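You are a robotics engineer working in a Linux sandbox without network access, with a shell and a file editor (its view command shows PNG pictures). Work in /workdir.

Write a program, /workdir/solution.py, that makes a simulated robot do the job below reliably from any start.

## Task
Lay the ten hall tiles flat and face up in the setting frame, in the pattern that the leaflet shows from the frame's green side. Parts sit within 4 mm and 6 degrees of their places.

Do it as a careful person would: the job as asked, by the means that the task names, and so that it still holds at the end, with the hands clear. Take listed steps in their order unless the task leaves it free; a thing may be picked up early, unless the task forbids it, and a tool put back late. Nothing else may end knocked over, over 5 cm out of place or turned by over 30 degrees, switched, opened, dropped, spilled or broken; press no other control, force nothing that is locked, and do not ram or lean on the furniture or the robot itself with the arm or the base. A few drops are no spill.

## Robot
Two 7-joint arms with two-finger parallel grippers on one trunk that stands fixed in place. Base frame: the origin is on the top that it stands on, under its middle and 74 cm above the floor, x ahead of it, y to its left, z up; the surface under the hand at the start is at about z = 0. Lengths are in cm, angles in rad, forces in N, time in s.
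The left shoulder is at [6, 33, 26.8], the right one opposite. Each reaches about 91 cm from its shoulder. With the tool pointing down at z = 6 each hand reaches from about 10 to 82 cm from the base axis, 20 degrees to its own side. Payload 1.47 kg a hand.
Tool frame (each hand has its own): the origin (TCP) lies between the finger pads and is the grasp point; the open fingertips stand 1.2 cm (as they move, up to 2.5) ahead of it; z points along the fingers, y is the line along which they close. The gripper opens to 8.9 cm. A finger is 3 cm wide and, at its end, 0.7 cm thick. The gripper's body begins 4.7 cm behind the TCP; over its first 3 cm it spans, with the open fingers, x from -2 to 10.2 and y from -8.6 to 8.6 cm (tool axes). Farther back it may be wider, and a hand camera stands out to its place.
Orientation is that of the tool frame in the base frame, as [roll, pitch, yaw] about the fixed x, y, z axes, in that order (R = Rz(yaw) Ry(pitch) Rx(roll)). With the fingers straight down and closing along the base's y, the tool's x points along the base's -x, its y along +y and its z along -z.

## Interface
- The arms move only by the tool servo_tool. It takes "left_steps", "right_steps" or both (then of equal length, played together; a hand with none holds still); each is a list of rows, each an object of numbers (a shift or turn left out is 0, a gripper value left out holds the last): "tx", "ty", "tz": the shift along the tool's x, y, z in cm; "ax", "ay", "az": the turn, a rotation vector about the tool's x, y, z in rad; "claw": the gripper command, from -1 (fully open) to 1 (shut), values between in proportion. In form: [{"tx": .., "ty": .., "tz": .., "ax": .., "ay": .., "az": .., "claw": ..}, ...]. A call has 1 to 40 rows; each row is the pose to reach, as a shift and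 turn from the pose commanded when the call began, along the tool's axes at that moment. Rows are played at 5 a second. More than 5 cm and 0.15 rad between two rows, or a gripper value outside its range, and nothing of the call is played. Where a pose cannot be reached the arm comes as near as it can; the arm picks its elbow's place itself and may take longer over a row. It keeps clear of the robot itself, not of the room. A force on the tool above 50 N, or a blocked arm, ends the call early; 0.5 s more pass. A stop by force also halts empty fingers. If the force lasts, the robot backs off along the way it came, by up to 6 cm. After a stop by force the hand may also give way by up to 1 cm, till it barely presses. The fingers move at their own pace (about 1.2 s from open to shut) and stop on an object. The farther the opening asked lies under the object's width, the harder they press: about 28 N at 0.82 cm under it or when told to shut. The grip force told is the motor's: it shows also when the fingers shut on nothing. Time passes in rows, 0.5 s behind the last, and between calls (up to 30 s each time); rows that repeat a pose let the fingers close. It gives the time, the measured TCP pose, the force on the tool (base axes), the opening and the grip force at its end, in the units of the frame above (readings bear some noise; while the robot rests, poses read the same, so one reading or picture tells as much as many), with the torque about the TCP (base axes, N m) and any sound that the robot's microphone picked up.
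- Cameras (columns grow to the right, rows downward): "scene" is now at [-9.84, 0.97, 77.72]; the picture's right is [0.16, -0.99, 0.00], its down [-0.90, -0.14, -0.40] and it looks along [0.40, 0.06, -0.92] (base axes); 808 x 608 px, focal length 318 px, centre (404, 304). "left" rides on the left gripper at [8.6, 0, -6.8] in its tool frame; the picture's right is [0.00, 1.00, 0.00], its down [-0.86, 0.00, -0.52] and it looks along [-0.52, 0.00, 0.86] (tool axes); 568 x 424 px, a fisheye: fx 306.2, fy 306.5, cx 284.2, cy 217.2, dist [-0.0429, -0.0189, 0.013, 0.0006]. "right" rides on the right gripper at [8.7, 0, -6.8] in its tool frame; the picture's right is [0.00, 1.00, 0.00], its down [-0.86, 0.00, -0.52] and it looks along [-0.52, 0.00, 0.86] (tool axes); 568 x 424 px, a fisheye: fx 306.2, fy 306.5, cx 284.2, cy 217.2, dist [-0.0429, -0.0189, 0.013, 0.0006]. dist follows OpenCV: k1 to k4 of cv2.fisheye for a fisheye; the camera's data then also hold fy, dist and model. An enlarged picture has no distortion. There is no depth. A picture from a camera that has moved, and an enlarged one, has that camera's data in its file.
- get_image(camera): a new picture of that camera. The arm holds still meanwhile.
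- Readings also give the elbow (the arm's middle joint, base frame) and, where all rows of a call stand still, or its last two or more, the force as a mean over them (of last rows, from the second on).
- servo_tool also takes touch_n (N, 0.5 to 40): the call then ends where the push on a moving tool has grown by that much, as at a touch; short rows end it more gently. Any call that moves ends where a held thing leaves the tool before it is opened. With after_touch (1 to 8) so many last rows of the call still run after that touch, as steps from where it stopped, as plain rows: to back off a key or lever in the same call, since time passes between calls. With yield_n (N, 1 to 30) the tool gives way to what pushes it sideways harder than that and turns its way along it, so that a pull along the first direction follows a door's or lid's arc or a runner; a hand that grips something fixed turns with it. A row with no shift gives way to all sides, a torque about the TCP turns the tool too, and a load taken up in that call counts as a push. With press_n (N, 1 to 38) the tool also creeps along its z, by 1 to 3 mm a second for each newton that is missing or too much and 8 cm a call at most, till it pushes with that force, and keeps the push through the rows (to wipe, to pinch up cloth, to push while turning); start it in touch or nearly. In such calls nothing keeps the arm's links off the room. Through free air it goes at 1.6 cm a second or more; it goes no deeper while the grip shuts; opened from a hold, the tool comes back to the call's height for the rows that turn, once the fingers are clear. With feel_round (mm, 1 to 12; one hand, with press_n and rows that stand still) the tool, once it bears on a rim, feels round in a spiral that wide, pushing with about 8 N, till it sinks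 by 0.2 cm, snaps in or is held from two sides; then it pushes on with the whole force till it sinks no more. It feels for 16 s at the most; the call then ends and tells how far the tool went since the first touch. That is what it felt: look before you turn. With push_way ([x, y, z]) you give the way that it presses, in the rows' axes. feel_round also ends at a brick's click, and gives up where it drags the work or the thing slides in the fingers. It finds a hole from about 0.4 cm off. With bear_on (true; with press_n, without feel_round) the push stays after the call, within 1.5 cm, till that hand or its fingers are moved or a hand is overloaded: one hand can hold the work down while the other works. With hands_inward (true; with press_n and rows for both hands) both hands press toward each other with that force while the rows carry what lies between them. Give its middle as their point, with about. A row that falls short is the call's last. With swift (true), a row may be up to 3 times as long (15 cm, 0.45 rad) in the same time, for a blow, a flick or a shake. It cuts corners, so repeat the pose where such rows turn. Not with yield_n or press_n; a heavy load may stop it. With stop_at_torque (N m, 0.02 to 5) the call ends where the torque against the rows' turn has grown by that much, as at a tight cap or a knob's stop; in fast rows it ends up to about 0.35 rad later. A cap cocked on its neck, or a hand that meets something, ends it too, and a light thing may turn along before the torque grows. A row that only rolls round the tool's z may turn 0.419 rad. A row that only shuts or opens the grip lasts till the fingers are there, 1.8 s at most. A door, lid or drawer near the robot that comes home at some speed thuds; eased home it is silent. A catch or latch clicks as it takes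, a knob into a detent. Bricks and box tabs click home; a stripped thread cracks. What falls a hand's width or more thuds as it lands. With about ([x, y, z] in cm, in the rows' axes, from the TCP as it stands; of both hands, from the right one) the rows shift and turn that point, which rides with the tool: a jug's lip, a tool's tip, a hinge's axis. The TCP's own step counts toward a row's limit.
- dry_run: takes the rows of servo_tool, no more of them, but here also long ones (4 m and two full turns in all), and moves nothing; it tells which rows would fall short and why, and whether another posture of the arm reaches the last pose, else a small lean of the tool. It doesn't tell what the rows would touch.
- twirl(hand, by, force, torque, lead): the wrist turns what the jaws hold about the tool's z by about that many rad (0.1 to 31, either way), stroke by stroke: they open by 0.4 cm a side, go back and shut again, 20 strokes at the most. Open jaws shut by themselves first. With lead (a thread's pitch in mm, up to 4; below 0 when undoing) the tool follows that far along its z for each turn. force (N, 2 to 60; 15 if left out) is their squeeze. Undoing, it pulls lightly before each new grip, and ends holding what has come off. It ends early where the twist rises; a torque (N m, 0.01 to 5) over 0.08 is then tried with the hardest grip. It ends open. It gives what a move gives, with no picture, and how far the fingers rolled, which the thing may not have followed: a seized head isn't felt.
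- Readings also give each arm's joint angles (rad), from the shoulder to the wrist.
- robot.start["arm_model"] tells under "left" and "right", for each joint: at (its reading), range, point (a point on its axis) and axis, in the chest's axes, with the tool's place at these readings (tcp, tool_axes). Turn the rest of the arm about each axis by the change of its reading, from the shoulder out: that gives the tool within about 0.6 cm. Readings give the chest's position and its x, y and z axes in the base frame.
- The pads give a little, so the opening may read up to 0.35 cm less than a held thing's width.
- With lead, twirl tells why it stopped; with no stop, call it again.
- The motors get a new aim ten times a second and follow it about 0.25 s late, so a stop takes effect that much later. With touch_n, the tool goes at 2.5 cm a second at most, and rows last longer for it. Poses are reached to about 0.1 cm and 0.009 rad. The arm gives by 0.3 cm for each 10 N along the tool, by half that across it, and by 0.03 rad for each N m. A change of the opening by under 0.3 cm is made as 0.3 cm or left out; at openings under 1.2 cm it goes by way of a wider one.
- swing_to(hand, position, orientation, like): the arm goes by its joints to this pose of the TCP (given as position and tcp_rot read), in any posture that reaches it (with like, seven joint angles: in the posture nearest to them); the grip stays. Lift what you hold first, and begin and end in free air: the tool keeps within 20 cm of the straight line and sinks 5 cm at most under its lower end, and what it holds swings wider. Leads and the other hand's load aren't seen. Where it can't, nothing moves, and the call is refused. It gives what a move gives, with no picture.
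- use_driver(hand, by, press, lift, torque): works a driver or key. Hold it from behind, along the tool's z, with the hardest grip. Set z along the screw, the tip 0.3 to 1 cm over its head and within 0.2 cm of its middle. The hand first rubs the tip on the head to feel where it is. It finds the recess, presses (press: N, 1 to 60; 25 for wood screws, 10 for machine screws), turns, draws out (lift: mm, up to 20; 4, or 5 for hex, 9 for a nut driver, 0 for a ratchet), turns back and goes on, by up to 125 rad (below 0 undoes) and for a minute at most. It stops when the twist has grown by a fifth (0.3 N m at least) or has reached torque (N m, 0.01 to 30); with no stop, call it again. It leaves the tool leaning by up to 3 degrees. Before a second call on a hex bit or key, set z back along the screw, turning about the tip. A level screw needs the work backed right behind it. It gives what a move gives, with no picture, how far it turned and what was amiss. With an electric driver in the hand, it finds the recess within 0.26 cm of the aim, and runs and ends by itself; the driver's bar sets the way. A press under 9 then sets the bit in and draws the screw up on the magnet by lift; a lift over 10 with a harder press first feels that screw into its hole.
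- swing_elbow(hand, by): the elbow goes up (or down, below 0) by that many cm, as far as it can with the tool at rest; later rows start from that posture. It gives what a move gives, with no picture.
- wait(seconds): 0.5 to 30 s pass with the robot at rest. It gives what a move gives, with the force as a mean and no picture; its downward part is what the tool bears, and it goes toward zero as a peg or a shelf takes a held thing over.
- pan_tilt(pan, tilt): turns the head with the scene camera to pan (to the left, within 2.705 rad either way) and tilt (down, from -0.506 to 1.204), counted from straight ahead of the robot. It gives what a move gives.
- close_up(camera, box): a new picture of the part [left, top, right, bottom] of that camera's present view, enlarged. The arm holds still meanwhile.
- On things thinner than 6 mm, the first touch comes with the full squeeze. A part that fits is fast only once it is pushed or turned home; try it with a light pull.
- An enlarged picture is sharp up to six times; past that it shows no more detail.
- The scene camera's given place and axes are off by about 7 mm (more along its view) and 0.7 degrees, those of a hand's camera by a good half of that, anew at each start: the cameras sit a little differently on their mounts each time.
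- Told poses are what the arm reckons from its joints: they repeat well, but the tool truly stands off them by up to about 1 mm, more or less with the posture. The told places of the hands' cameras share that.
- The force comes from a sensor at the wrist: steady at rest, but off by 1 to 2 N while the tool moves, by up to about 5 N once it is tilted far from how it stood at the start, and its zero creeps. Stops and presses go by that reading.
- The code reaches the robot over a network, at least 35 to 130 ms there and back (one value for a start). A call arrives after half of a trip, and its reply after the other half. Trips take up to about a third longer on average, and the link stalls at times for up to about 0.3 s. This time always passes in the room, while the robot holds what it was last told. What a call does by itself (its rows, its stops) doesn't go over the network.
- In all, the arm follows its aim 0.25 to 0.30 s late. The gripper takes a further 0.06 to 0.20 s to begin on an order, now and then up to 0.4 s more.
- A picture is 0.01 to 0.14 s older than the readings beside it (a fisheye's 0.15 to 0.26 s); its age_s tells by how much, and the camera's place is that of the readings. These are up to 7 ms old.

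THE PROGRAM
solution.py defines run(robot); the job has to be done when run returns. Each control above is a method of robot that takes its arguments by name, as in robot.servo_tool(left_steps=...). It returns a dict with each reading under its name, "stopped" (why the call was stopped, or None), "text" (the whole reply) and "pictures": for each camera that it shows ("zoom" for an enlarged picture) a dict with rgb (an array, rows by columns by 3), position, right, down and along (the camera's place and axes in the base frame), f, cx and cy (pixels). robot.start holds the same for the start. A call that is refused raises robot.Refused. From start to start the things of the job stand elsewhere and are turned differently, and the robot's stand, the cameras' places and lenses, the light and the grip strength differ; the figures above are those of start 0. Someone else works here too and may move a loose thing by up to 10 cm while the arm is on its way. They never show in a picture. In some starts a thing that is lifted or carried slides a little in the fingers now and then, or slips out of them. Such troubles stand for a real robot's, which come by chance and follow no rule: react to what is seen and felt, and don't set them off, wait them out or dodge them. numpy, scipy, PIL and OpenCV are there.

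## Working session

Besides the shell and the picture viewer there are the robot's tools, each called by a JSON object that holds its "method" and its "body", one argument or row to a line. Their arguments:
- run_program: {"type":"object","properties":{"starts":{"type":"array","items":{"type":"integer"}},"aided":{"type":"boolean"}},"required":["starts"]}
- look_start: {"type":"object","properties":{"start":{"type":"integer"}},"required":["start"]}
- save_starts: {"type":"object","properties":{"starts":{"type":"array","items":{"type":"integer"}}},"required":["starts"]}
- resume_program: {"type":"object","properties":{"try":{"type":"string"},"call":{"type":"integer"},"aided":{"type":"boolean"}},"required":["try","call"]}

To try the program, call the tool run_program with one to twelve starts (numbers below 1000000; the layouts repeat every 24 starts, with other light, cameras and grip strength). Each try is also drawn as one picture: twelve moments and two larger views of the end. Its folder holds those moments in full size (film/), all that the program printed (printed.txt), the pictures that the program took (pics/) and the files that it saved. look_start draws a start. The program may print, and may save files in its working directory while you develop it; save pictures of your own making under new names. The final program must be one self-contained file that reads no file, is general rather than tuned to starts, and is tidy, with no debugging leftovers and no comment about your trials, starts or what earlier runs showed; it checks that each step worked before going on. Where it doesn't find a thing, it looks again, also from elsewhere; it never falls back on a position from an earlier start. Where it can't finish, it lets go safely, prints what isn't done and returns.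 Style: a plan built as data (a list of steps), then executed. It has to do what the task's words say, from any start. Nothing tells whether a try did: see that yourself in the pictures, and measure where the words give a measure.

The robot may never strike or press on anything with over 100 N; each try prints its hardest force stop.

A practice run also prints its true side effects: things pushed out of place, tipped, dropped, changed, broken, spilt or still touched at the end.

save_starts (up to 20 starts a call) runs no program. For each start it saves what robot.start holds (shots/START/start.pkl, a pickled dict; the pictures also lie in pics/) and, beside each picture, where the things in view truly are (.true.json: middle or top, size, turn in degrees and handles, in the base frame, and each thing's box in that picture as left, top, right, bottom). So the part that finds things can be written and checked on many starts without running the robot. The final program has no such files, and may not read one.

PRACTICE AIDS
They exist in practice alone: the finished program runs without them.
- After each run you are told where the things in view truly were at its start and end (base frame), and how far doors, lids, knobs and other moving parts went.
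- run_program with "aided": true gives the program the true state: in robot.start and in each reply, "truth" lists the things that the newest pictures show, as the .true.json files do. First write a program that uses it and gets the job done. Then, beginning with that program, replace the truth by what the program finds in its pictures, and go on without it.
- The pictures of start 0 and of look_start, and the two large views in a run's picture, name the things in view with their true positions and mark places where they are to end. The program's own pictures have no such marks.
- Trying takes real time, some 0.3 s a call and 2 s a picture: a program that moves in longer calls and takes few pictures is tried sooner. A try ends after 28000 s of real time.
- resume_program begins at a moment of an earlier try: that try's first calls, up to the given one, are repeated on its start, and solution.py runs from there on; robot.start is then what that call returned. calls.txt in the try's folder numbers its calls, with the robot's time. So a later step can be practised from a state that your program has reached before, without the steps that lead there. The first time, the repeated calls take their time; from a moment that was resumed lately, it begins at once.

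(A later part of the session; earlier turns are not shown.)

```bash
cd /workdir/dev; cat parts/1_base.py; cat parts/2_vision.py | head -420
```

```text
"""Lays the ten hall tiles in the setting frame, in the pattern that the leaflet shows.

Lengths are in cm and angles in rad. A pose is a 4 x 4 matrix; a spot is (x, y, yaw) on the table.
"""
import contextlib
import itertools
from collections import Counter, namedtuple
from dataclasses import dataclass

import cv2
import numpy as np
from scipy.spatial.transform import Rotation

# ---------------------------------------------------------------------------- the things
# A tile's origin is the middle of its face; a mitred tile has its short side towards +y.
THICK, GLAZED_SIDE = 1.6, 1.25
MITRED = np.array([(-4.9, -1.25), (4.9, -1.25), (4.9, -1.12), (2.53, 1.25), (-2.53, 1.25), (-4.9, -1.12)])
SQUARE = np.array([(-2.5, -2.5), (2.5, -2.5), (2.5, 2.5), (-2.5, 2.5)])
OUTLINE = {"black": MITRED, "cream": MITRED, "red": SQUARE, "blue": SQUARE}
WIDTH = {kind: np.ptp(outline[:, 1]) for kind, outline in OUTLINE.items()}
FACE, BACK, SHORT_EDGE, LONG_EDGE = "face", "back", "short edge", "long edge"
EDGE_WAY = {FACE: 0, BACK: 0, SHORT_EDGE: 1, LONG_EDGE: -1}

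# The frame's origin is on the table under its middle; its green side is towards -y.
BOARD, RAILS, BAY = (14.5, 9.5), (12.4, 7.0), 5.2
BED_Z, RAIL_Z = 1.85, 2.6
LAID_Z = BED_Z + THICK
BAYS = {"left": -5.4, "right": 5.4}
PLACES = {"left": (-3.85, 0, -np.pi / 2), "far": (0, 3.85, np.pi), "middle": (0, 0, 0),
          "right": (3.85, 0, np.pi / 2), "near": (0, -3.85, 0)}
SLOTS = {(bay, place): np.array([x + middle, y, yaw])
         for bay, middle in BAYS.items() for place, (x, y, yaw) in PLACES.items()}

# The leaflet faces its -y and leans back; its last panel shows the finished frame from above.
SHEET_WIDTH, SHEET_LENGTH, SHEET_LEAN, SHEET_FOOT = 42.0, 30.0, 0.5, 9.65
PANEL_MIDDLE, PANEL_SCALE = (13.4, 4.5), 0.364
TUB_RADIUS, TUB_HEIGHT = 4.8, 7.5


class Stuck(Exception):
    """The job cannot go on."""


class Setback(Exception):
    """A step did not work out and has to be tried anew."""


@dataclass(eq=False)
class Tile:
    kind: str
    pose: np.ndarray
    score: float = 1.0
    blur: float = 0.0  # size of a pixel at the tile, in the picture that it was found in
    up: str = FACE     # the side that is uppermost


# ---------------------------------------------------------------------------- geometry
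def wrap(angle):
    return (angle + np.pi) % (2 * np.pi) - np.pi


def heading(angle):
    return np.stack([np.cos(angle), np.sin(angle)], -1)


def shift(x=0.0, y=0.0, z=0.0, turn=(0.0, 0.0, 0.0)):
    pose = np.eye(4)
    pose[:3, :3] = Rotation.from_rotvec(turn).as_matrix()
    pose[:3, 3] = x, y, z
    return pose


def pose_at(spot, z=0.0):
    return shift(spot[0], spot[1], z, (0, 0, spot[2]))


def poses_at(rows):
    """Poses from rows of (x, y, z, yaw, tilt about its own x, tilt about its own y)."""
    poses = np.tile(np.eye(4), (len(rows), 1, 1))
    poses[:, :3, :3] = Rotation.from_euler("ZXY", rows[:, 3:]).as_matrix()
    poses[:, :3, 3] = rows[:, :3]
    return poses


def lifted(pose, by):
    return shift(z=by) @ pose


def spot_of(pose):
    return np.array([pose[0, 3], pose[1, 3], np.arctan2(pose[1, 0], pose[0, 0])])


def carry(pose, points):
    return points @ pose[:3, :3].T + pose[:3, 3]


def spread(spots, points):
    """The points (m, 2 or 3) of a thing at each of its spots (n, 3), as an (n, m, ...) array."""
    spots = np.atleast_2d(spots)
    cos, sin = np.cos(spots[:, 2:3]), np.sin(spots[:, 2:3])
    out = np.broadcast_to(points, (len(spots),) + points.shape[-2:]).astype(float)
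    out[..., 0] = spots[:, 0:1] + cos * points[..., 0] - sin * points[..., 1]
    out[..., 1] = spots[:, 1:2] + sin * points[..., 0] + cos * points[..., 1]
    return out


def raised(points, z):
    return np.concatenate([points, np.broadcast_to(z, points.shape[:-1])[..., None]], -1)


def lattice(*axes):
    return np.stack(np.meshgrid(*axes, indexing="ij"), -1).reshape(-1, len(axes))


def box(half_x, half_y, x=0.0, y=0.0):
    return np.array([(-1, -1), (1, -1), (1, 1), (-1, 1)]) * (half_x, half_y) + (x, y)


def normals_of(outline):
    sides = np.roll(outline, -1, 0) - outline
    return sides[:, ::-1] * (1, -1) / np.linalg.norm(sides, axis=1, keepdims=True)


def rim(outline, spacing, skip):
    """Points along an outline, leaving out `skip` at each corner, and the outward normal at each."""
    points, normals = [], []
    for a, b, normal in zip(outline, np.roll(outline, -1, 0), normals_of(outline)):
        length = np.linalg.norm(b - a)
        if length > 2 * skip:
            along = np.linspace(skip, length - skip, max(2, round(length / spacing)))
            points += list(a + np.outer(along / length, b - a))
            normals += [normal] * len(along)
    return np.array(points), np.array(normals)


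def gap(outline, other, offsets=((0.0, 0.0),)):
    """Distance between two convex outlines (below 0 where they overlap), for each offset of the first."""
    axes = np.vstack([normals_of(other), -normals_of(outline)])
    apart = (outline @ axes.T).min(0) - (other @ axes.T).max(0)
    return (apart + np.asarray(offsets) @ axes.T).max(1)


def shadow(points):
    """The outline of some points, seen from above."""
    return cv2.convexHull(points[:, :2].astype(np.float32))[:, 0].astype(float)


def corners_of(tile):
    return carry(tile.pose, np.vstack([raised(OUTLINE[tile.kind], z) for z in (0, -THICK)]))


def footprint(tile):
    return shadow(corners_of(tile))


def overlap(tile, other):
    return gap(footprint(tile), footprint(other))[0] < -0.8


def distance(tile, other):
    return np.linalg.norm((tile.pose - other.pose)[:2, 3])


def top_of(kind, up):
    """The pose of a side of a tile in the tile's axes; its z points out of the tile."""
    if up == BACK:
        return shift(z=-THICK, turn=(0, np.pi, 0))
    way = EDGE_WAY[up]
    return shift(0, way * WIDTH[kind] / 2, -abs(way) * THICK / 2, (-way * np.pi / 2, 0, 0))


def height_of(kind, up):
    return WIDTH[kind] if EDGE_WAY[up] else THICK


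def width_of(kind, up):
    return THICK if EDGE_WAY[up] else WIDTH[kind]


def tip_ahead(opening):
    """How far the fingertips stand ahead of the tool's origin."""
    return np.interp(opening, (0, 2.4, 3.1, 4.4, 5.8, 7.4, 8.9), (2.44, 2.53, 2.49, 2.38, 2.17, 1.8, 1.24))


def search(score, start, steps, counts, rounds=3):
    """Coarse-to-fine grid search; `score` rates an array of parameter rows."""
    best, steps = np.array(start, float), np.array(steps, float)
    for _ in range(rounds):
        grid = best + lattice(*[np.arange(-n, n + 1) for n in counts]) * steps
        marks = np.concatenate([score(part) for part in np.array_split(grid, len(grid) // 4000 + 1)])
        best, steps, counts = grid[marks.argmax()], steps / 2.5, [min(n, 3) for n in counts]
    return best, marks.max()


def climb(score, start, steps):
    """Walks uphill from grid point to neighbouring grid point, then again in shorter steps."""
    best, around = np.array(start, float), lattice(*[(0, -1, 1)] * len(steps))
    for size in (1.0, 0.5):
        for _ in range(8):
            marks = score(best + size * around * steps)
            best += size * around[marks.argmax()] * steps
            if marks.argmax() == 0:
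                break
    return best, marks.max()


# ---------------------------------------------------------------------------- pictures
def ramp(value, low, high):
    return np.clip((value - low) / (high - low), 0, 1)


class View:
    """A picture, its camera, and how well each pixel matches each colour of the job."""

    def __init__(self, picture, tint=None, mount=np.zeros(6)):
        self.rgb = np.asarray(picture["rgb"], np.float32)
        left, _, right = np.linalg.svd(np.array([picture["right"], picture["down"], picture["along"]], float).T)
        self.told = shift(*picture["position"])
        self.told[:3, :3] = left @ right
        self.focal = np.array([picture["f"], picture.get("fy", picture["f"])])
        self.centre = np.array([picture["cx"], picture["cy"]])
        self.fisheye = np.array(picture["dist"]) if picture.get("model") == "fisheye" else None
        self.remount(mount)
        self.seen = np.ones(self.rgb.shape[:2], np.float32)
        if self.fisheye is not None:
            rows, columns = np.indices(self.seen.shape)
            self.seen[np.hypot(columns - self.centre[0], rows - self.centre[1]) > 295] = 0
        self.sort_colours(tint)

    def remount(self, mount):
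        self.camera = self.told @ shift(*mount[:3], turn=mount[3:])
        self.eye = self.camera[:3, 3]

    def hide_gripper(self, tool, opening):
        for side in (1, -1):
            inner = side * opening / 2
            for half_x, thick, back, front in ((1.5, 0.8, -1.5, 0), (1.7, 1.9, -5, -1.3), (2, 5, -9, -4.5)):
                corners = lattice((-half_x, half_x), (inner, inner + side * thick), (back, front))
                self.hide(carry(tool, corners + (0, 0, tip_ahead(opening))))
        self.seen[int(self.centre[1] + 0.55 * self.focal[1]):] = 0

    def sort_colours(self, tint):
        """Colours are judged against the table's wood, which cancels exposure and colour cast."""
        red, green, blue = cv2.split(np.log(cv2.GaussianBlur(self.rgb, (0, 0), 0.7) + 4))
        tone = cv2.merge([green, red - green, green - blue])
        if tint is None:
            table = self.sample(tone, raised(lattice(np.arange(5, 55.0), np.arange(-45, 45.0)), 0))
            table = table[table[:, 0] > 3.8]
            tint = np.median(table[table[:, 1:].sum(1) > np.percentile(table[:, 1:].sum(1), 70) - 0.12, 1:], 0)
        self.tint = tint
        warm, yellow = tone[..., 1] - np.float32(tint[0]), tone[..., 2] - np.float32(tint[1])
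        woodiness = np.hypot(warm, yellow)
        self.light = light = green - np.float32(np.percentile(green[woodiness <= max(0.06, woodiness.min())], 60))
        pale, pink = -warm - yellow, cv2.GaussianBlur(warm - 0.62 * yellow, (0, 0), 1.0)
        self.colour = {
            "wood": ramp(-woodiness, -0.17, -0.1) * ramp(light, -0.9, -0.6),
            "black": ramp(-light, 0.5, 0.85) * ramp(pale, 0.0, 0.2) * ramp(-pale, -0.85, -0.65),
            "cream": ramp(light + 2 * np.minimum(pale, 0.14), 0.1, 0.5) * ramp(pale, 0.05, 0.13) * ramp(-pale, -0.4, -0.29),
            "red": ramp(warm - yellow, 0.15, 0.4),
            "blue": ramp(pale, 0.5, 0.75) * ramp(-yellow, 0.3, 0.45),
            "clay": ramp(pink, 0.028, 0.05) * ramp(-pink, -0.25, -0.18) * ramp(warm, 0.02, 0.06) * ramp(light, -0.5, -0.3),
            "green": ramp(yellow - warm, 0.25, 0.55),
            "paper": ramp(light, -0.1, 0.25) * ramp(pale, 0.15, 0.28),
            "board": ramp(-light, 0.3, 0.65) * ramp(-pale, -0.1, 0.1),
        }

    def pixels(self, points):
        x, y, z = np.moveaxis((points - self.eye) @ self.camera[:3, :3], -1, 0)
        if self.fisheye is None:
            scale = 1 / np.maximum(z, 1e-3)
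        else:
            radius = np.hypot(x, y) + 1e-9
            angle = np.minimum(np.arctan2(radius, z), 1.5)
            scale = angle * np.polyval([*self.fisheye[::-1], 1], angle * angle) / radius
        return np.stack([x * scale, y * scale], -1) * self.focal + self.centre

    @staticmethod
    def lookup(image, pixels):
        flat = np.clip(pixels.reshape(-1, 2), -9, 9999).astype(np.float32)
        padded = np.resize(flat, (len(flat) // 1024 + 1, 1024, 2))
        values = cv2.remap(image, padded, None, cv2.INTER_LINEAR).reshape((-1,) + image.shape[2:])
        return values[:len(flat)].reshape(pixels.shape[:-1] + image.shape[2:])

    def sample(self, image, points):
        return self.lookup(image, self.pixels(points))

    def match(self, colour, points):
        pixels = self.pixels(points)
        return self.lookup(self.colour[colour], pixels) * self.lookup(self.seen, pixels)

    def cover(self, image, points, value):
        """Paints the part of an image that a convex thing covers, and a little more."""
        hull = cv2.convexHull(np.clip(self.pixels(points), -3000, 3000).astype(np.int32))
        cv2.fillConvexPoly(image, hull, value)
        cv2.polylines(image, [hull], True, value, 6)

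    def hide(self, points):
        self.cover(self.seen, points, 0)

    def pixel_size(self, point):
        ray = point - self.eye
        return ray @ ray / abs(ray[2]) / self.focal[0]

    def from_above(self, colour, z, cell):
        """The ground points of a grid at height z, and the colour's match at each."""
        xs, ys = np.arange(-30, 90, cell), np.arange(-110, 110, cell)
        points = lattice(xs, ys).reshape(len(xs), len(ys), 2)
        return points, self.match(colour, raised(points, z))


def peaks(points, strength, least, apart):
    """The strongest points, no two of them nearer than `apart`."""
    chosen = strength > least
    points, found = points[chosen][np.argsort(-strength[chosen])], []
    while len(points) and len(found) < 40:
        found.append(points[0])
        points = points[np.linalg.norm(points - points[0], axis=1) > apart]
    return found


# ---------------------------------------------------------------------------- finding things
def on_sheet(points):
    """Points of the leaflet's sheet (to the right of its middle, up from its foot) in the leaflet's axes."""
    right, up = points[..., 0], points[..., 1]
    return np.stack([right, up * np.sin(SHEET_LEAN) - SHEET_FOOT, up * np.cos(SHEET_LEAN)], -1)


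def leaflet_corners(spot):
    sheet = on_sheet(box(SHEET_WIDTH / 2, SHEET_LENGTH / 2, 0, SHEET_LENGTH / 2))
    return spread(spot, np.vstack([sheet, raised(box(SHEET_WIDTH / 2, SHEET_FOOT), 0)]))[0]


def find_leaflet(view):
    edge, normals = rim(box(SHEET_WIDTH / 2, SHEET_LENGTH / 2, 0, SHEET_LENGTH / 2), 4, 2)

    def rater(inset, outset):
        inside, outside = on_sheet(edge - inset * normals), on_sheet(edge + outset * normals)
        return lambda spots: (view.match("paper", spread(spots, inside))
                              - view.match("paper", spread(spots, outside))).mean(1)

    spot, _ = search(rater(1.5, 2.0), (60, 0, -np.pi / 2), (2, 2, 0.08), (14, 32, 16), 2)
    spot, score = search(rater(0.5, 0.6), spot, (0.5, 0.5, 0.02), (5, 5, 5))
    return spot if score > 0.3 else None


def read_pattern(view, leaflet):
    """The kind of tile for each slot, from the leaflet's view from above; None where that is unclear."""
    def colours(spots, points):
        return view.sample(view.rgb, carry(pose_at(leaflet), on_sheet(spread(spots, PANEL_SCALE * points)))) + 4

    edge, normals = rim(box(*BOARD), 1.5, 1)

    def rate(spots):
        return np.log(colours(spots, edge + 0.6 * normals) / colours(spots, edge - 0.6 * normals)).mean((1, 2))

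    panel, contrast = search(rate, (*PANEL_MIDDLE, 0), (0.2, 0.2, 0.03), (10, 10, 1))
    label = lattice(np.linspace(-5.5, 5.5, 12), (-8.2,))
    panel = max((panel, panel + (0, 0, np.pi)), key=lambda at: (colours(at, label) @ (-1, 1, 0)).mean())
    patch = {"middle": rim(box(1.9, 1.9), 0.5, 0.1)[0], "side": lattice(np.linspace(-2, 2, 9), (-0.4, 0, 0.4))}
    tones = {slot: np.log(np.median(colours(panel, spread(spot, patch.get(slot[1], patch["side"]))[0])[0], 0))
             for slot, spot in SLOTS.items()}
    sides = sorted((slot for slot in SLOTS if slot[1] != "middle"), key=lambda slot: tones[slot].mean())
    middles = sorted((slot for slot in SLOTS if slot[1] == "middle"), key=lambda slot: tones[slot] @ (1, 0, -1))
    apart = min((tones[sides[4]] - tones[sides[3]]).mean(), (tones[middles[1]] - tones[middles[0]]) @ (1, 0, -1))
    if contrast < 0.5 or apart < 0.4:
        return None
    return dict(zip(sides + middles, ["black"] * 4 + ["cream"] * 4 + ["blue", "red"]))


def wood_at(views, points):
    return np.max([view.match("wood", points) for view in views], 0)


def find_table(views, leaflet):
    """The table's far, left and right edges, each as (outward normal, offset)."""
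    def falls(normal, offsets, band):
        points = offsets[:, None, None] * normal + band[:, None] * normal[::-1] * (-1, 1)
        inside, outside = (raised(points + step * normal, 0) for step in (-1.5, 1.5))
        seen = np.max([view.sample(view.seen, inside) * view.sample(view.seen, outside) for view in views], 0)
        return (seen * (wood_at(views, inside) - wood_at(views, outside))).sum(1) / (seen.sum(1) + 8)

    edges = []
    for angle in leaflet[2] + np.pi / 2 + np.linspace(-0.35, 0.35, 41):
        far = heading(angle)
        offsets = leaflet[:2] @ far + np.arange(3.0, 40)
        fall = falls(far, offsets, leaflet[:2] @ heading(angle + np.pi / 2) + np.arange(-70.0, 70))
        edges.append((fall.max(), far, offsets[fall.argmax()]))
    _, far, depth = max(edges, key=lambda edge: edge[0])
    table = [(far, depth)]
    for side in (1, -1):
        normal = side * far[::-1] * (-1, 1)
        offsets = leaflet[:2] @ normal + np.arange(SHEET_WIDTH / 2, 130)
        fall = falls(normal, offsets, -side * (depth - np.arange(2.0, 55)))
        first = np.argmax(fall > 0.6 * fall.max())
        table.append((normal, offsets[first + fall[first:first + 5].argmax()]))
    return table


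def find_tub(view, table):
    points, red = view.from_above("red", TUB_HEIGHT, 0.5)
    lid = cv2.GaussianBlur(red * within(table, points, 2), (0, 0), 4)
    found = peaks(points, lid, 0.68, 10)
    return found[0] if found else None


def within(table, points, margin):
    return np.all([points @ normal < offset + margin for normal, offset in table], 0)


def frame_rater(view):
    """Rates spots of the frame by its green label and by the dark board round its rails."""
    board_edge, board_normals = rim(box(*BOARD), 2.5, 1)
    rail_edge, rail_normals = rim(box(*RAILS), 2.5, 1)
    marks = [("green", raised(lattice(np.linspace(-5.6, 5.6, 12), (-8.8, -7.9)), BED_Z), 0.5),
             ("green", raised(lattice((-6.8, 6.8), (-8.3,)), BED_Z), -0.1),
             ("board", raised(board_edge - 0.7 * board_normals, BED_Z), 0.4),
             ("board", raised(rail_edge + 0.3 * rail_normals, RAIL_Z), 0.2),
             ("board", raised(rail_edge - 0.3 * rail_normals, RAIL_Z), -0.4)]
    return lambda spots: sum(weight * view.match(colour, spread(spots, at)).mean(1) for colour, at, weight in marks)


def find_frame(view):
    """The frame's spot, wherever it is in the picture, and the score of the match."""
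    def from_label(rows):
        return np.column_stack([rows[:, :2] + 8.3 * heading(rows[:, 2] + np.pi / 2), rows[:, 2]])

    rate = frame_rater(view)
    points, green = view.from_above("green", BED_Z, 0.5)
    best = None, 0.0
    for seed in peaks(points, cv2.GaussianBlur(green, (0, 0), 1.5), 0.25, 7)[:6]:
        label, _ = search(lambda rows: rate(from_label(rows)), (*seed, 0), (0.9, 0.9, 0.14), (6, 6, 22), 1)
        found = search(rate, from_label(label[None])[0], (0.4, 0.4, 0.04), (3, 3, 4))
        best = max(best, found, key=lambda pair: pair[1])
    return best


TILE_STEPS = np.array([0.35, 0.35, 0.45, 0.1, 0.15, 0.1])


def tile_rater(views, maps, kind, up=FACE, band=0.2):
    """Rates poses of a tile's uppermost side by how well the tile fills the colour maps, and no more."""
    outline, way = OUTLINE[kind], EDGE_WAY[up]
    depth = {FACE: GLAZED_SIDE, BACK: THICK - GLAZED_SIDE}.get(up, WIDTH[kind])
    if way:
        outline = box(outline[:, 0].max(), GLAZED_SIDE / 2, 0, way * (GLAZED_SIDE - THICK) / 2)
    edge, normals = rim(outline, 1.0, 0.4 if way else 0.6)
    edge, normals, steps = np.tile(edge, (2, 1)), np.tile(normals, (2, 1)), np.repeat((band, 3 * band), len(edge))
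    level = -(up == SHORT_EDGE) * np.maximum(0, np.abs(edge[:, 0]) - MITRED[3, 0])
    inside, outside = (raised(edge + side * steps[:, None] * normals, level) for side in (-0.75, 1))
    foot = raised(outside[:, :2], np.where(normals[:, 1] * way > 0.5, level, -depth))

    def rate(poses):
        turns, middles, marks = poses[:, :3, :3].swapaxes(1, 2), poses[:, None, :3, 3], []
        for view, colour in zip(views, maps):
            eye = (view.eye - middles) @ poses[:, :3, :3]
            facing = ((eye - outside)[..., :2] * normals).sum(-1, keepdims=True) > 0
            marks.append(view.sample(colour, inside @ turns + middles).mean(1)
                         - view.sample(colour, np.where(facing, foot, outside) @ turns + middles).mean(1))
        return np.mean(marks, 0)

    return rate


def fit_flat_tile(view, kind, seed):
    """The best match near a ground point for a tile that lies flat on the table, face up."""
    rater = tile_rater([view], [view.colour[kind] * view.seen], kind)

    def best_near(row, steps, counts, rounds):
        return search(lambda rows: rater(poses_at(rows)), row, (steps[0], steps[0], 0, steps[1], 0, 0),
                      (counts[0], counts[0], 0, counts[1], 0, 0), rounds)

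    rough, _ = best_near((*seed, THICK, 0, 0, 0), (0.7, np.pi / 12), (4, 12 if OUTLINE[kind] is MITRED else 3), 2)
    row, score = max((best_near(rough + (0, 0, 0, flip, 0, 0), (0.3, 0.06), (2, 2), 3) for flip in (0, np.pi)),
                     key=lambda pair: pair[1])
    pose = poses_at(row[None])[0]
    if OUTLINE[kind] is SQUARE:
        flower = carry(pose, raised(lattice(*[np.linspace(-0.8, 0.8, 5)] * 2), 0))
        score *= ramp(1 - view.match(kind, flower).mean(), 0.1, 0.25)
    return Tile(kind, pose, score, view.pixel_size(pose[:3, 3]))


def find_tiles(view, allowed):
    """Tiles that lie on the table at the ground points which `allowed` passes, the best match first."""
    points, wood = view.from_above("wood", THICK, 0.4)
    likely = allowed(points) & (cv2.blur(wood, (35, 35)) > 0.2)
    found = []
    for kind, outline in OUTLINE.items():
        colour = view.from_above(kind, THICK, 0.4)[1]
        edge, normals = rim(outline, 1.0, 0.1)
        for seed in peaks(points, cv2.GaussianBlur(colour, (0, 0), 2.5) * likely, 0.3, 4.0):
            if view.pixel_size(np.array([*seed, THICK])) < 0.8:
                tile = fit_flat_tile(view, kind, seed)
                around = carry(tile.pose, raised(edge + 2.2 * normals, -THICK))
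                tile.score *= ramp(view.match("wood", around).mean(), 0.05, 0.35)
                found.append(tile)
    tiles = []
    for tile in sorted(found, key=lambda tile: -tile.score):
        if tile.score > (0.66 if tile.kind == "cream" else 0.57) and not any(overlap(tile, other) for other in tiles):
            tiles.append(tile)
    return tiles


def unexplained(view, kind, up, known, near):
    """The view's map of the colour of a tile's uppermost side, damped where known tiles account for it."""
    colour = "clay" if up == BACK else kind
    image, weight = view.colour[colour] * view.seen, np.ones_like(view.seen)
    points = raised(near + lattice(*[np.arange(-10, 10, 0.2)] * 2), 3.0)
    lights = view.sample(view.light, points)[view.sample(cv2.erode(image, np.ones((7, 7))), points) > 0.9]
    if len(lights) and up == FACE and kind != "cream":  # deep shadows pass for a dark glaze
        image *= ramp(view.light - np.float32(np.median(lights)), -0.5, -0.25)
    for tile in known:
        if tile.kind == colour:
            view.cover(weight, corners_of(tile), 0.35)
    return image * weight


class Relief:
    """The heights of the known things round a point, for judging whether a tile can rest in some pose."""
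    CELL, REACH = 0.1, 30.0

    def __init__(self, solids, near):
        self.corner = near - self.REACH
        heights = np.zeros([round(2 * self.REACH / self.CELL)] * 2, np.float32)
        for solid in sorted(solids, key=lambda solid: solid[:, 2].max()):
            cv2.fillConvexPoly(heights, np.round(self.cells(shadow(solid))).astype(np.int32), solid[:, 2].max())
        self.bounds = cv2.merge([grow(heights, np.ones((7, 7))) for grow in (cv2.erode, cv2.dilate)])

    def cells(self, points):
        return (points[..., :2] - self.corner) / self.CELL

    def strain_rater(self, kind, up):
        """Rates poses of a tile's uppermost side by how far the tile would sink in, or hang in the air."""
        edge = np.vstack([OUTLINE[kind], rim(OUTLINE[kind], 1.0, 0.5)[0], rim(0.4 * OUTLINE[kind], 1.0, 0.1)[0]])
        skin = carry(np.linalg.inv(top_of(kind, up)), np.vstack([raised(edge, z) for z in (0, -THICK)]))
        skin = skin[skin[:, 2] < -0.5]
        halves = [(skin[:, :2] - skin[:, :2].mean(0)) @ heading(angle) > -0.1 for angle in np.arange(8) * np.pi / 4]

        def rate(poses):
            points = skin @ poses[:, :3, :3].swapaxes(1, 2) + poses[:, None, :3, 3]
            over = points[..., 2:] - View.lookup(self.bounds, self.cells(points))
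            sunk, hung = -over[..., 0].min(1), np.max([over[:, half, 1].min(1) for half in halves], 0)
            return np.clip(sunk - 0.1, 0, 1.5) + np.clip(hung - 0.1, 0, 1.5)

        return rate


def fit_stray(views, kind, up, known, near, relief):
    """The best match near a point for a tile with this side uppermost."""
    maps = [unexplained(view, kind, up, known, near) for view in views]
    points = (near + lattice(*[np.arange(-18, 18, 0.4)] * 2)).reshape(90, 90, 2)
    colour = np.mean([view.sample(image, raised(points, 3.0)) for view, image in zip(views, maps)], 0)
    seeds = peaks(points, cv2.GaussianBlur(colour, (0, 0), 2.5), 0.2, 3.5)[:5]
    rough, fine = (tile_rater(views, maps, kind, up, band) for band in (0.2, 0.1))
    strain = relief.strain_rater(kind, up)

    def resting(rate, weight):
        return lambda rows: rate(poses := poses_at(rows)) - weight * strain(poses)

    starts = [search(resting(rough, 0.03), (*seed, height_of(kind, up) + z, 0, 0, 0), (0.8, 0.8, 0, np.pi / 10, 0, 0),
                     (3, 3, 0, 10, 0, 0), 1) for seed in seeds for z in (0, 1, 1.85, 2.6, 3.45)]
    best = Tile(kind, np.eye(4), 0.0)
    for row, _ in sorted(starts, key=lambda pair: -pair[1])[:5]:
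        tries = [climb(resting(rough, 0.1), row + (0, 0, 0, flip, 0, 0), TILE_STEPS) for flip in (0, np.pi)]
        row, score = climb(resting(fine, 0.2), max(tries, key=lambda pair: pair[1])[0], TILE_STEPS / 3)
        if score > best.score:
            best = Tile(kind, poses_at(row[None])[0] @ np.linalg.inv(top_of(kind, up)), score, 0.05, up)
    return best


def find_stray(views, kind, known, near, relief):
    """The best match near a point for a tile that lies in any way: tilted, on other things, on edge or face down."""
    sides = (FACE, BACK, LONG_EDGE, SHORT_EDGE)[:3 + (OUTLINE[kind] is MITRED)]
    fits = [fit_stray(views, kind, up, known, near, relief) for up in sides]
    return max(fits, key=lambda tile: tile.score - 0.05 * (tile.up != FACE))


def refit_laid(views, tile, known):
    """A tile that lies flat on the frame's bed, measured anew near where it is thought to be."""
    maps = [unexplained(view, tile.kind, FACE, known, tile.pose[:2, 3]) for view in views]
    rate = tile_rater(views, maps, tile.kind, band=0.15)
    row, score = search(lambda rows: rate(tile.pose @ poses_at(rows)) - 0.03 * np.abs(rows) @ (1, 1, 0, 5, 0, 0),
                        np.zeros(6), (0.3, 0.3, 0, 0.06, 0, 0), (5, 5, 0, 5, 0, 0))
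    return Tile(tile.kind, tile.pose @ poses_at(row[None])[0], score, 0.05)


# ---------------------------------------------------------------------------- measuring by edges
Match = namedtuple("Match", "pixels normals good")


def snap(view, signal, points, normals, reach):
    """For each point of an edge, the pixel within reach where the signal falls most steeply outwards."""
    pixels = view.pixels(points)
    along = view.pixels(points + 0.05 * np.cross(normals, (0, 0, 1))) - pixels
    along /= np.linalg.norm(along, axis=1, keepdims=True) + 1e-12
    across = along[:, ::-1] * (-1, 1)
    across *= np.sign(((view.pixels(points + 0.05 * normals) - pixels) * across).sum(1, keepdims=True))
    steps = np.arange(-reach - 2, reach + 2.01, 0.25)
    line = pixels[:, None] + steps[:, None] * across[:, None]
    profile = np.mean([view.lookup(signal, line + side * along[:, None]) for side in range(-2, 3)], 0)
    fall = -4 * np.gradient(cv2.GaussianBlur(profile, (0, 1), 2.5), axis=1)
    rows, top = np.arange(len(points)), fall[:, 8:-8].argmax(1) + 8
    before, peak, after = fall[rows, top - 1], fall[rows, top], fall[rows, top + 1]
    offset = steps[top] + 0.125 * (before - after) / np.minimum(before - 2 * peak + after, -1e-6)
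    good = (peak > 4) & (peak >= np.maximum(before, after)) & (view.lookup(view.seen, line).min(1) > 0.99)
    return Match(pixels + offset[:, None] * across, across, good)


def misfit(view, points, match):
    return ((view.pixels(points) - match.pixels) * match.normals).sum(1)[match.good]


def adjust(residuals, values, prior, leeway, scale):
    """Robust least squares: pixel residuals far beyond `scale` count little; `leeway` is the prior's spread."""
    values, stiffness = np.array(values, float), 1 / np.square(leeway)
    for _ in range(5):
        now = residuals(values)
        slopes = np.column_stack([(residuals(values + 1e-4 * axis) - now) / 1e-4 for axis in np.eye(len(values))])
        weighted = 4 * slopes.T / (1 + (now / scale) ** 2)
        values -= np.linalg.solve(weighted @ slopes + np.diag(stiffness), weighted @ now + stiffness * (values - prior))
    return values


def frame_edges():
    """Points on the edges of the rails, the label and the brass strip, their normals, and the part of each."""
    rails, rail_normals = rim(box(*RAILS), 0.35, 0.5)
    label, label_normals = rim(box(6.0, 0.9, 0, -8.2), 0.35, 0.4)
```

```bash
cd /workdir/dev; tail -n +420 parts/2_vision.py; cat parts/3_motion.py
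```

```text
    label, label_normals = rim(box(6.0, 0.9, 0, -8.2), 0.35, 0.4)
    strip, strip_normals = rim(box(0.2, BAY), 0.25, 0.4)
    shown = (label_normals[:, 1] < 0.5) & (label[:, 1] < -7.9)
    points = [raised(rails, RAIL_Z), raised(label[shown], BED_Z), raised(strip, RAIL_Z)]
    normals = raised(np.vstack([rail_normals, label_normals[shown], strip_normals]), 0)
    return np.vstack(points), normals, np.repeat(range(3), [len(part) for part in points])


FRAME_POINTS, FRAME_NORMALS, FRAME_PARTS = frame_edges()
MOUNT_LEEWAY = np.array([0.6, 0.6, 0.6, 0.01, 0.01, 0.01])


def match_frame(view, spot, reach):
    points, normals = spread(spot, FRAME_POINTS)[0], spread(spot * (0, 0, 1), FRAME_NORMALS)[0]
    red, green, blue = cv2.split(view.rgb)
    matches = [snap(view, signal, points, normals, reach) for signal in (red, green - red, green - blue)]
    pixels, across, good = (np.array(field)[FRAME_PARTS, np.arange(len(points))] for field in zip(*matches))
    to_eye = view.eye - points
    steep = to_eye[:, 2] > 0.5 * np.linalg.norm(to_eye[:, :2], axis=1)
    clear = (FRAME_PARTS < 2) | (((to_eye * normals).sum(1) < 0) & (view.pixel_size(points[-1]) < 0.12))
    return Match(pixels, across, good & steep & clear)


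def frame_support(view, spot, match):
    """How many edge points bear out the frame's spot, in each of its two directions; the lower count first."""
    close = np.abs(misfit(view, spread(spot, FRAME_POINTS)[0], match)) < 0.8
    return np.sort(np.abs(FRAME_NORMALS[match.good][close, :2]).sum(0))


def fit_frame(view, rough):
    """The frame's spot near a rough one, or None where its edges are not there. A few edges can only confirm it."""
    spot = rough
    for reach in (9, 4, 2):
        match = match_frame(view, spot, reach)
        spot = adjust(lambda at: misfit(view, spread(at, FRAME_POINTS)[0], match), spot, spot, (1, 1, 0.1), reach / 4)
    fewer, more = frame_support(view, spot, match)
    confirmed = fewer >= 3 and more >= 25 and np.abs((spot - rough) * (1, 1, 10)).max() < 0.3
    return spot if fewer >= 15 or confirmed else None


def fit_mount(views, spot, frame_leeway):
    """How a camera sits on its mount, from its views of the frame: (mount, frame's spot, share that fits)."""
    leeway = np.r_[MOUNT_LEEWAY, frame_leeway]

    def residuals(values, pairs):
        for view, _ in pairs:
            view.remount(values[:6])
        return np.concatenate([misfit(view, spread(values[6:], FRAME_POINTS)[0], match) for view, match in pairs])

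    pairs = []
    for view in views:
        view.remount(np.zeros(6))
        rough, _ = search(frame_rater(view), spot, (0.5, 0.5, 0.03), (6, 6, 3))
        values = prior = np.r_[np.zeros(6), rough]
        for reach in np.array([0.5, 0.25, 0.1]) / view.pixel_size(np.array([*spot[:2], RAIL_Z])):
            pair = view, match_frame(view, values[6:], np.ceil(reach) + 1)
            values = adjust(lambda at: residuals(at, [pair]), values, prior, np.r_[MOUNT_LEEWAY, 1, 1, 0.1], reach / 3)
        pairs.append(pair)
    values = prior = np.r_[np.zeros(6), spot]
    for scale in (20, 3, 0.6):
        values = adjust(lambda at: residuals(at, pairs), values, prior, leeway, scale)
    share = min((np.abs(residuals(values, [pair])) < 1).sum() / (pair[1].good.sum() + 10) for pair in pairs)
    return values[:6], values[6:], share


def tile_signal(view, kind):
    """An image that is higher on a tile of this kind than round it."""
    red, green, blue = cv2.split(view.rgb)
    return {"black": -red, "cream": green, "red": red - green, "blue": blue - red}[kind]


def petal_edges():
    """Points round the petals of the printed flower, and normals that point into the petals."""
    points, normals = [], []
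    for k in range(8):
        middle, tip = (1.2, 2.1) if k % 2 else (0.9, 1.5)
        petal = spread(np.array([0, 0, k * np.pi / 4]), np.array([(0.3, 0), (middle, -0.35), (tip, 0), (middle, 0.35)]))
        edge, outward = rim(petal[0], 0.2, 0.2)
        points.append(raised(edge, 0.04))
        normals.append(raised(-outward, 0))
    return np.vstack(points), np.vstack(normals)


def glaze_edges(view, kind, pose):
    """Where the camera sees a tile's colour end (tile axes): points, and normals that point off the colour."""
    edge, normals = rim(OUTLINE[kind], 0.2, 0.3)
    facing = ((carry(np.linalg.inv(pose), view.eye)[:2] - edge) * normals).sum(1) > 0
    face, normals = raised(edge, 0), raised(normals, 0)
    parts = [(face[~facing], normals[~facing])]
    if OUTLINE[kind] is SQUARE:
        parts.append(petal_edges())
    else:
        parts += [(face[facing] + (0, 0, z), normals[facing]) for z in (-GLAZED_SIDE, 0)[:1 + (kind == "cream")]]
    points, normals = map(np.vstack, zip(*parts))
    shown = view.sample(view.seen, carry(pose, points)) > 0.99
    return points[shown], normals[shown]


class Load:
    """A tile in the fingers. Its edges in a first picture, as it still lies on the table, show how it slides later."""

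    def __init__(self, tile, held, width):
        self.kind, self.up, self.origin = tile.kind, tile.up, tile.pose[:2, 3]
        self.held, self.width = held, width  # the tile's pose in the tool's axes, and its width between the fingers
        self.points = self.normals = None
        self.bias = 0.0

    def slid(self, rows):
        """The poses after slides of (x, y, z, pitch, yaw) in the tool's axes."""
        slides = poses_at(np.column_stack([rows[:, :3] + self.held[:3, 3], rows[:, 4], 0 * rows[:, 0], rows[:, 3]]))
        return slides @ shift(*-self.held[:3, 3]) @ self.held

    def fit(self, view, tool, middle, counts, leeway):
        """The tile's pose, and the misfit of each edge point (nan where no edge shows)."""
        signal, points = tile_signal(view, self.kind), self.points

        def rate(rows):
            poses = tool @ self.slid(rows)
            inner, outer = (view.sample(signal, (points + step * self.normals) @ poses[:, :3, :3].swapaxes(1, 2)
                                        + poses[:, None, :3, 3]) for step in (-0.08, 0.08))
            return np.tanh((inner - outer) / 25).mean(1) - 0.012 * np.abs(rows / leeway).sum(1)

        def errors(values):
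            pixels = view.pixels(carry(tool @ self.slid(values[None])[0], points))
            return ((pixels - match.pixels) * match.normals).sum(1) - self.bias

        values, _ = search(rate, middle, (0.1, 0.1, 0.1, 0.04, 0.02), counts, 2)
        for reach in (3, 2):
            pose = tool @ self.slid(values[None])[0]
            match = snap(view, signal, carry(pose, points), self.normals @ pose[:3, :3].T, reach)
            values = adjust(lambda at: 0.4 * errors(at)[match.good], values, np.zeros(5), leeway, reach / 8)
        return self.slid(values[None])[0], np.where(match.good, errors(values), np.nan)

    def learn(self, view, tool):
        """Measures the tile as it lies flat on the table; tells whether it is there."""
        self.held = np.linalg.inv(tool) @ pose_at(spot_of(tool @ self.held), THICK)
        self.points, self.normals = glaze_edges(view, self.kind, tool @ self.held)
        self.held, errors = self.fit(view, tool, np.zeros(5), (6, 1, 0, 0, 1), np.array([0.4, 0.15, 0.003, 0.001, 0.02]))
        self.bias = np.nan_to_num(errors)
        return np.mean(np.abs(errors) < 1.5) > 0.35

    def track(self, view, tool):
        """Follows any slide of the tile since the last picture."""
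        held, errors = self.fit(view, tool, (0, 0, 0.25, 0, 0), (4, 0, 5, 4, 0), np.array([0.1, 0.02, 0.3, 0.02, 0.003]))
        if np.mean(np.abs(errors) < 1) > 0.3:
            self.held = held


# ---------------------------------------------------------------------------- the robot and the room
FULL_OPENING = 8.88
SHOULDER_Z, UPPER_ARM, FOREARM = 26.8, 29.8, 35.1
WRIST_BEHIND, WRIST_ASIDE = 24.7, 7.6
WRIST_RANGE, ROLL_LIMIT = (12.0, 64.7), 3.2
BASE_RADIUS, POST_RADIUS = 6.3, 6.0
ROW_SHIFT, ROW_TURN = 3.5, 0.13
DOWN = shift(turn=(np.pi, 0, 0))

# The hand as balls (x, y, z, radius) in the tool's axes: fingers, knuckles, body, wrist, camera.
HAND = np.array([(0, 2.5, 0.5, 1.8), (0, -2.5, 0.5, 1.8), (0, 3.8, -3, 2.2), (0, -3.8, -3, 2.2),
                 (0, 5, -6.5, 2.6), (0, -5, -6.5, 2.6), (0, 2.5, -10, 3.8), (0, -2.5, -10, 3.8),
                 (0, 0, -15, 4.6), (0, 0, -20, 4.6), (0, 0, -25, 5), (8.8, 0, -8, 3), (6, 0, -12, 2.8)])
FINGER_BALLS = 4
POST = np.array([(0, 0, z, 5.0) for z in range(0, 30, 4)]
                + [(-2 - 0.18 * (z - 28), 0, z, 3.5) for z in range(30, 84, 4)])


def ball_gaps(balls, others):
    apart = np.linalg.norm(balls[..., None, :3] - others[:, :3], axis=-1) - balls[..., None, 3] - others[:, 3]
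    return apart.min((-1, -2))


class Room:
    """What the arms have to keep clear of by themselves: the leaflet, the tub, the frame and the walls."""

    def __init__(self):
        self.leaflet = self.tub = self.frame = None
        self.table = []

    def clearance(self, balls):
        """The least distance of each set of balls (n, m, 4) from the room; the fingers may be at the frame."""
        points, apart = balls[..., :3], [np.full(balls.shape[:-1], 99.0)]
        if self.leaflet is not None:
            x, y, z = np.moveaxis(carry(np.linalg.inv(pose_at(self.leaflet)), points), -1, 0)
            front = z * np.sin(SHEET_LEAN) - (y + SHEET_FOOT) * np.cos(SHEET_LEAN)
            across = np.max([front, y - SHEET_FOOT, z - SHEET_LENGTH * np.cos(SHEET_LEAN) - 0.5], 0)
            apart.append(np.hypot(np.maximum(across, 0), np.maximum(np.abs(x) - SHEET_WIDTH / 2, 0)))
        if self.tub is not None:
            aside = np.linalg.norm(points[..., :2] - self.tub, axis=-1) - TUB_RADIUS - 1
            apart.append(np.hypot(np.maximum(aside, 0), np.maximum(points[..., 2] - TUB_HEIGHT, 0)))
        if self.frame is not None:
            outside = np.abs(carry(np.linalg.inv(pose_at(self.frame)), points)) - (*RAILS, LAID_Z)
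            apart.append(np.linalg.norm(np.maximum(outside, 0), axis=-1))
            apart[-1][..., :FINGER_BALLS] = 99.0
        for (normal, offset), beyond in zip(self.table, (0, 12, 12)):
            apart.append(offset + beyond - points[..., :2] @ normal)
        return (np.min(apart, 0) - balls[..., 3]).min(-1)


class Arm:
    """One arm. A posture is (bearing, radius, height, roll, lean x, lean y) of the tool about the arm's base."""

    def __init__(self, robot, readings, name, room):
        self.robot, self.readings, self.name, self.room = robot, readings, name, room
        self.side = 1 if name == "left" else -1
        self.base = np.add(readings["arm_model"][name]["point"][0][:2], readings["chest position"][:2])
        self.parked = np.array([-0.4 * self.side, 22, 56, 0, 0, 0])
        self.other = None
        self.aim = self.tool
        self.mount, self.tint, self.calibrated = np.zeros(6), None, False
        self.load = None

    @property
    def tool(self):
        pose = shift(*self.readings[self.name + "_position"])
        pose[:3, :3] = Rotation.from_euler("xyz", self.readings[self.name + "_tcp_rot"]).as_matrix()
        return pose

    @property
    def opening(self):
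        return self.readings[self.name + "_width"]

    @property
    def force(self):
        return np.array(self.readings[self.name + "_contact_force"])

    @property
    def is_parked(self):
        return np.linalg.norm((self.aim - self.poses_of(self.parked)[0])[:3, 3]) < 1

    @property
    def joints(self):
        return self.readings[self.name + "_joint angles"]

    @property
    def posture(self):
        return self.posture_of(self.aim, self.side * self.joints[6])

    def posture_of(self, pose, roll_near=0.0):
        up = -pose[:3, 2]
        lean = up[:2] / np.sinc(np.arccos(np.clip(up[2], -1, 1)) / np.pi)
        yaw = spot_of(shift(turn=(lean[1], -lean[0], 0)) @ pose)[2]
        out = pose[:2, 3] - self.base
        bearing = np.arctan2(out[1], out[0])
        return np.array([bearing, np.hypot(*out), pose[2, 3], roll_near + wrap(yaw - bearing - roll_near), *lean])

    def poses_of(self, postures):
        bearing, radius, height, roll, lean_x, lean_y = np.atleast_2d(postures).T
        poses = np.tile(np.eye(4), (len(roll), 1, 1))
        turn = (Rotation.from_rotvec(np.column_stack([-lean_y, lean_x, 0 * roll]))
                * Rotation.from_rotvec(np.outer(bearing + roll, (0, 0, 1))))
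        poses[:, :3, :3] = turn.as_matrix() @ DOWN[:3, :3]
        poses[:, :3, 3] = raised(self.base + radius[:, None] * heading(bearing), height)
        return poses

    def body(self, poses):
        """For each tool pose, the balls of the hand, those of the links, and the wrist's reach from the shoulder."""
        hand = np.tile(HAND, (len(poses), 1, 1))
        hand[..., :3] = HAND[:, :3] @ poses[:, :3, :3].swapaxes(1, 2) + poses[:, None, :3, 3]
        shoulder, along = np.array([*self.base, SHOULDER_Z]), poses[:, :3, 2]
        flange = poses[:, :3, 3] - WRIST_BEHIND * along
        outward = (flange - shoulder) * (1, 1, 0)
        outward /= np.linalg.norm(outward, axis=1, keepdims=True) + 1e-9
        aside = outward - along * (outward * along).sum(1, keepdims=True)
        wrist = flange - WRIST_ASIDE * aside / np.linalg.norm(aside, axis=1, keepdims=True)
        far, high = ((wrist - shoulder) * outward).sum(1), wrist[:, 2] - SHOULDER_Z
        reach = np.linalg.norm(wrist - shoulder, axis=1) * np.sign(far)
        bend = (UPPER_ARM ** 2 + reach ** 2 - FOREARM ** 2) / (2 * UPPER_ARM * np.abs(reach) + 1e-9)
        rise = (np.arctan2(high, far) + np.arccos(np.clip(bend, -1, 1)))[:, None]
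        elbow = shoulder + UPPER_ARM * (outward * np.cos(rise) + np.sin(rise) * (0, 0, 1))
        links = [raised(wrist + share * (elbow - wrist), 5.5 + 4 * share) for share in np.linspace(0, 1, 6)]
        links += [raised(shoulder + share * (elbow - shoulder), 8.0) for share in (0.35, 0.7)]
        return hand, np.stack(links, 1), reach

    def column(self, shoulder):
        return np.array([(*self.base, z, BASE_RADIUS) for z in range(0, 20, 4)] + [(*self.base, SHOULDER_Z, shoulder)])

    def margins(self, poses, other_posture=None):
        """For each tool pose, the room left to the things round the robot, and to its own body and reach."""
        hand, links, reach = self.body(poses)
        other = self.other.body(self.other.poses_of(self.other.parked if other_posture is None else other_posture))
        whole = np.concatenate([hand, links], 1)
        fixed = np.vstack([POST, self.other.column(11.2), other[0][0], other[1][0] - (0, 0, 0, 3)])
        own = np.min([ball_gaps(hand, np.vstack([fixed, self.column(9.0)])), ball_gaps(links[:, :3], fixed) + 1,
                      8 * (reach - WRIST_RANGE[0]), 2 * (WRIST_RANGE[1] - reach)], 0)
        over_table = (links[..., 2] - links[..., 3]).min(1)
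        return np.minimum(self.room.clearance(whole), over_table), own

    def suits(self, poses):
        """Whether the arm is likely to reach each pose, and safely."""
        room, own = self.margins(np.asarray(poses))
        return (room > 1.0) & (own > 0.0)

    # ------------------------------------------------------------------------ paths
    @staticmethod
    def rows_between(start, end):
        change = end - start
        length = np.linalg.norm([change[0] * max(start[1], end[1]), change[1], change[2]])
        turn = np.hypot(change[0] + change[3], np.hypot(change[4], change[5]))
        return max(length / ROW_SHIFT, turn / ROW_TURN)

    def sweep(self, corners):
        """The tool poses of the rows that lead through these postures."""
        legs = [np.linspace(a, b, int(self.rows_between(a, b)) + 2)[1:] for a, b in zip(corners, corners[1:])]
        return self.poses_of(np.vstack(legs))

    def line(self, end, step=2.0, start=None):
        """The tool poses of the rows that lead straight to a pose."""
        start = self.aim if start is None else start
        change = np.linalg.inv(start) @ end
        turn = Rotation.from_matrix(change[:3, :3]).as_rotvec()
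        count = int(max(np.linalg.norm(change[:3, 3]) / step, np.linalg.norm(turn) / ROW_TURN)) + 1
        return [start @ shift(*share * change[:3, 3], turn=share * turn) for share in np.arange(1, count + 1) / count]

    def detours(self, start, goal):
        """Lists of postures from start to goal, the shortest first."""
        low, random = min(start[2], goal[2]), np.random.default_rng(0)
        ways = [[start, goal]]
        for radius, height in itertools.product((23, 30, 38, 48), (0, 16, 24, 38)):
            out, back = start.copy(), goal.copy()
            out[1:3] = back[1:3] = radius, max(height, low)
            ways += [[start, *vias, goal] for vias in ([(out + back) / 2], [out], [back], [out, back])]
        for count in (1, 2) * 120:
            vias = [start + share * (goal - start) for share in np.sort(random.uniform(0, 1, count))]
            for via in vias:
                via += random.normal(0, (0.25, 8, 8, 0.7, 0, 0))
                via[1:4] = np.clip(via[1:4], (21, low, -3), (70, 56, 3))
                via[4:] *= random.uniform(0.3, 1)
            ways.append([start, *vias, goal])
        return sorted(ways, key=lambda way: sum(self.rows_between(a, b) + 0.3 * abs(a[2] - b[2]) + 1
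                                                for a, b in zip(way, way[1:])))

    def route(self, pose, then=()):
        """Rows to a pose that keep clear of everything, with the poses `then` in reach afterwards; or None."""
        start, goal = self.posture, self.posture_of(pose)
        goals = [goal + (0, 0, 0, turn, 0, 0) for turn in (0, -2 * np.pi, 2 * np.pi) if abs(goal[3] + turn) < ROLL_LIMIT]
        other = self.other.posture
        room_at_ends, own_at_ends = np.min(self.margins(np.array([self.aim, pose]), other), 1)
        for goal in sorted(goals, key=lambda goal: abs(goal[3] - start[3]) + 3 * abs(goal[3])):
            for wanted in (3.0, 0.5):
                asked = 0
                for way in self.detours(start, goal):
                    poses = self.sweep(way)
                    room, own = self.margins(poses, other)
                    if room.min() > min(wanted + 1, room_at_ends - 0.3) and own.min() > min(wanted, own_at_ends - 0.3):
                        if self.in_reach([*poses[::-max(2, len(poses) // 28 + 1)][::-1], *then]):
                            return poses
                        asked += 1
                        if asked == 2:
                            break
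        return None

    # ------------------------------------------------------------------------ moves
    def rows(self, poses, opening=None):
        rows, last = [], np.zeros(3)
        for change in np.linalg.inv(self.aim) @ np.asarray(poses):
            turn = Rotation.from_matrix(change[:3, :3]).as_rotvec()
            the_long_way = turn * (1 - 2 * np.pi / max(np.linalg.norm(turn), 1e-9))
            last = the_long_way if turn @ last < -2 else turn
            rows.append(dict(zip(("tx", "ty", "tz", "ax", "ay", "az"), np.r_[change[:3, 3], last].tolist())))
            if opening is not None:
                rows[-1]["claw"] = float(np.clip(1 - 2 * opening / FULL_OPENING, -1, 1))
        return {self.name + "_steps": rows}

    def in_reach(self, poses):
        try:
            return self.robot.dry_run(**self.rows(poses))["text"].startswith("every row is in reach")
        except self.robot.Refused:
            return False

    def follow(self, poses, opening=None, **guard):
        """Plays the rows; tells whether the tool got to their end."""
        for first in range(0, len(poses), 40):
            part = poses[first:first + 40]
            self.readings.update(self.robot.servo_tool(**self.rows(part, opening), **guard))
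            off = np.linalg.inv(part[-1]) @ self.tool
            if (self.readings["stopped"] or np.linalg.norm(off[:3, 3]) > 0.6
                    or Rotation.from_matrix(off[:3, :3]).magnitude() > 0.05):
                self.aim = self.tool
                return False
            self.aim = part[-1]
        return True

    def move(self, pose, opening=None, step=2.0):
        if not self.follow(self.line(pose, step), opening):
            raise Setback(f"the {self.name} arm did not get to the end of its move")

    def swing_home(self):
        """Goes by the joints to the parked pose, with the shoulder and the wrist untwisted."""
        pose = self.poses_of(self.parked)[0]
        turns = Rotation.from_matrix(pose[:3, :3]).as_euler("xyz")
        self.readings.update(self.robot.swing_to(hand=self.name, position=pose[:3, 3].tolist(), orientation=turns.tolist(),
                                                 like=[float(self.parked[0]), -0.5, 0, 1.48, 0, 2.17, 0]))
        self.aim = self.tool

    def feel(self, pose, touch=4.0, step=0.4):
        """Goes gently to a pose; tells whether it got there without touching anything."""
        return self.follow(self.line(pose, step), touch_n=touch)

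    def rub(self, path, idle):
        """Draws the tool level along a path of offsets, bearing down with 5 N more than the reading `idle`."""
        origin = self.aim[:2, 3]
        for number, part in enumerate(np.array_split(path, len(path) // 7 + 1)):
            if number and self.force[2] - idle < 1.5 and self.feel(lifted(self.aim, -1.0), step=0.2):
                return
            pressed = lifted(self.aim, np.clip(0.03 * (self.force[2] - idle - 5), -0.15, 0.1))
            if not self.follow([pressed] + [shift(*origin + offset - pressed[:2, 3]) @ pressed for offset in part],
                               touch_n=20.0):
                return

    def grip(self, opening):
        self.follow([self.aim] * 2, opening)

    def look(self):
        """The hand camera's view, once the arm has come to rest."""
        self.readings.update(self.robot.wait(seconds=0.5))
        self.aim = self.tool
        picture = self.robot.get_image(camera=self.name)["pictures"][self.name]
        view = View(picture, self.tint, self.mount)
        view.hide_gripper(self.tool, self.opening)
        self.tint = view.tint
        return view
```

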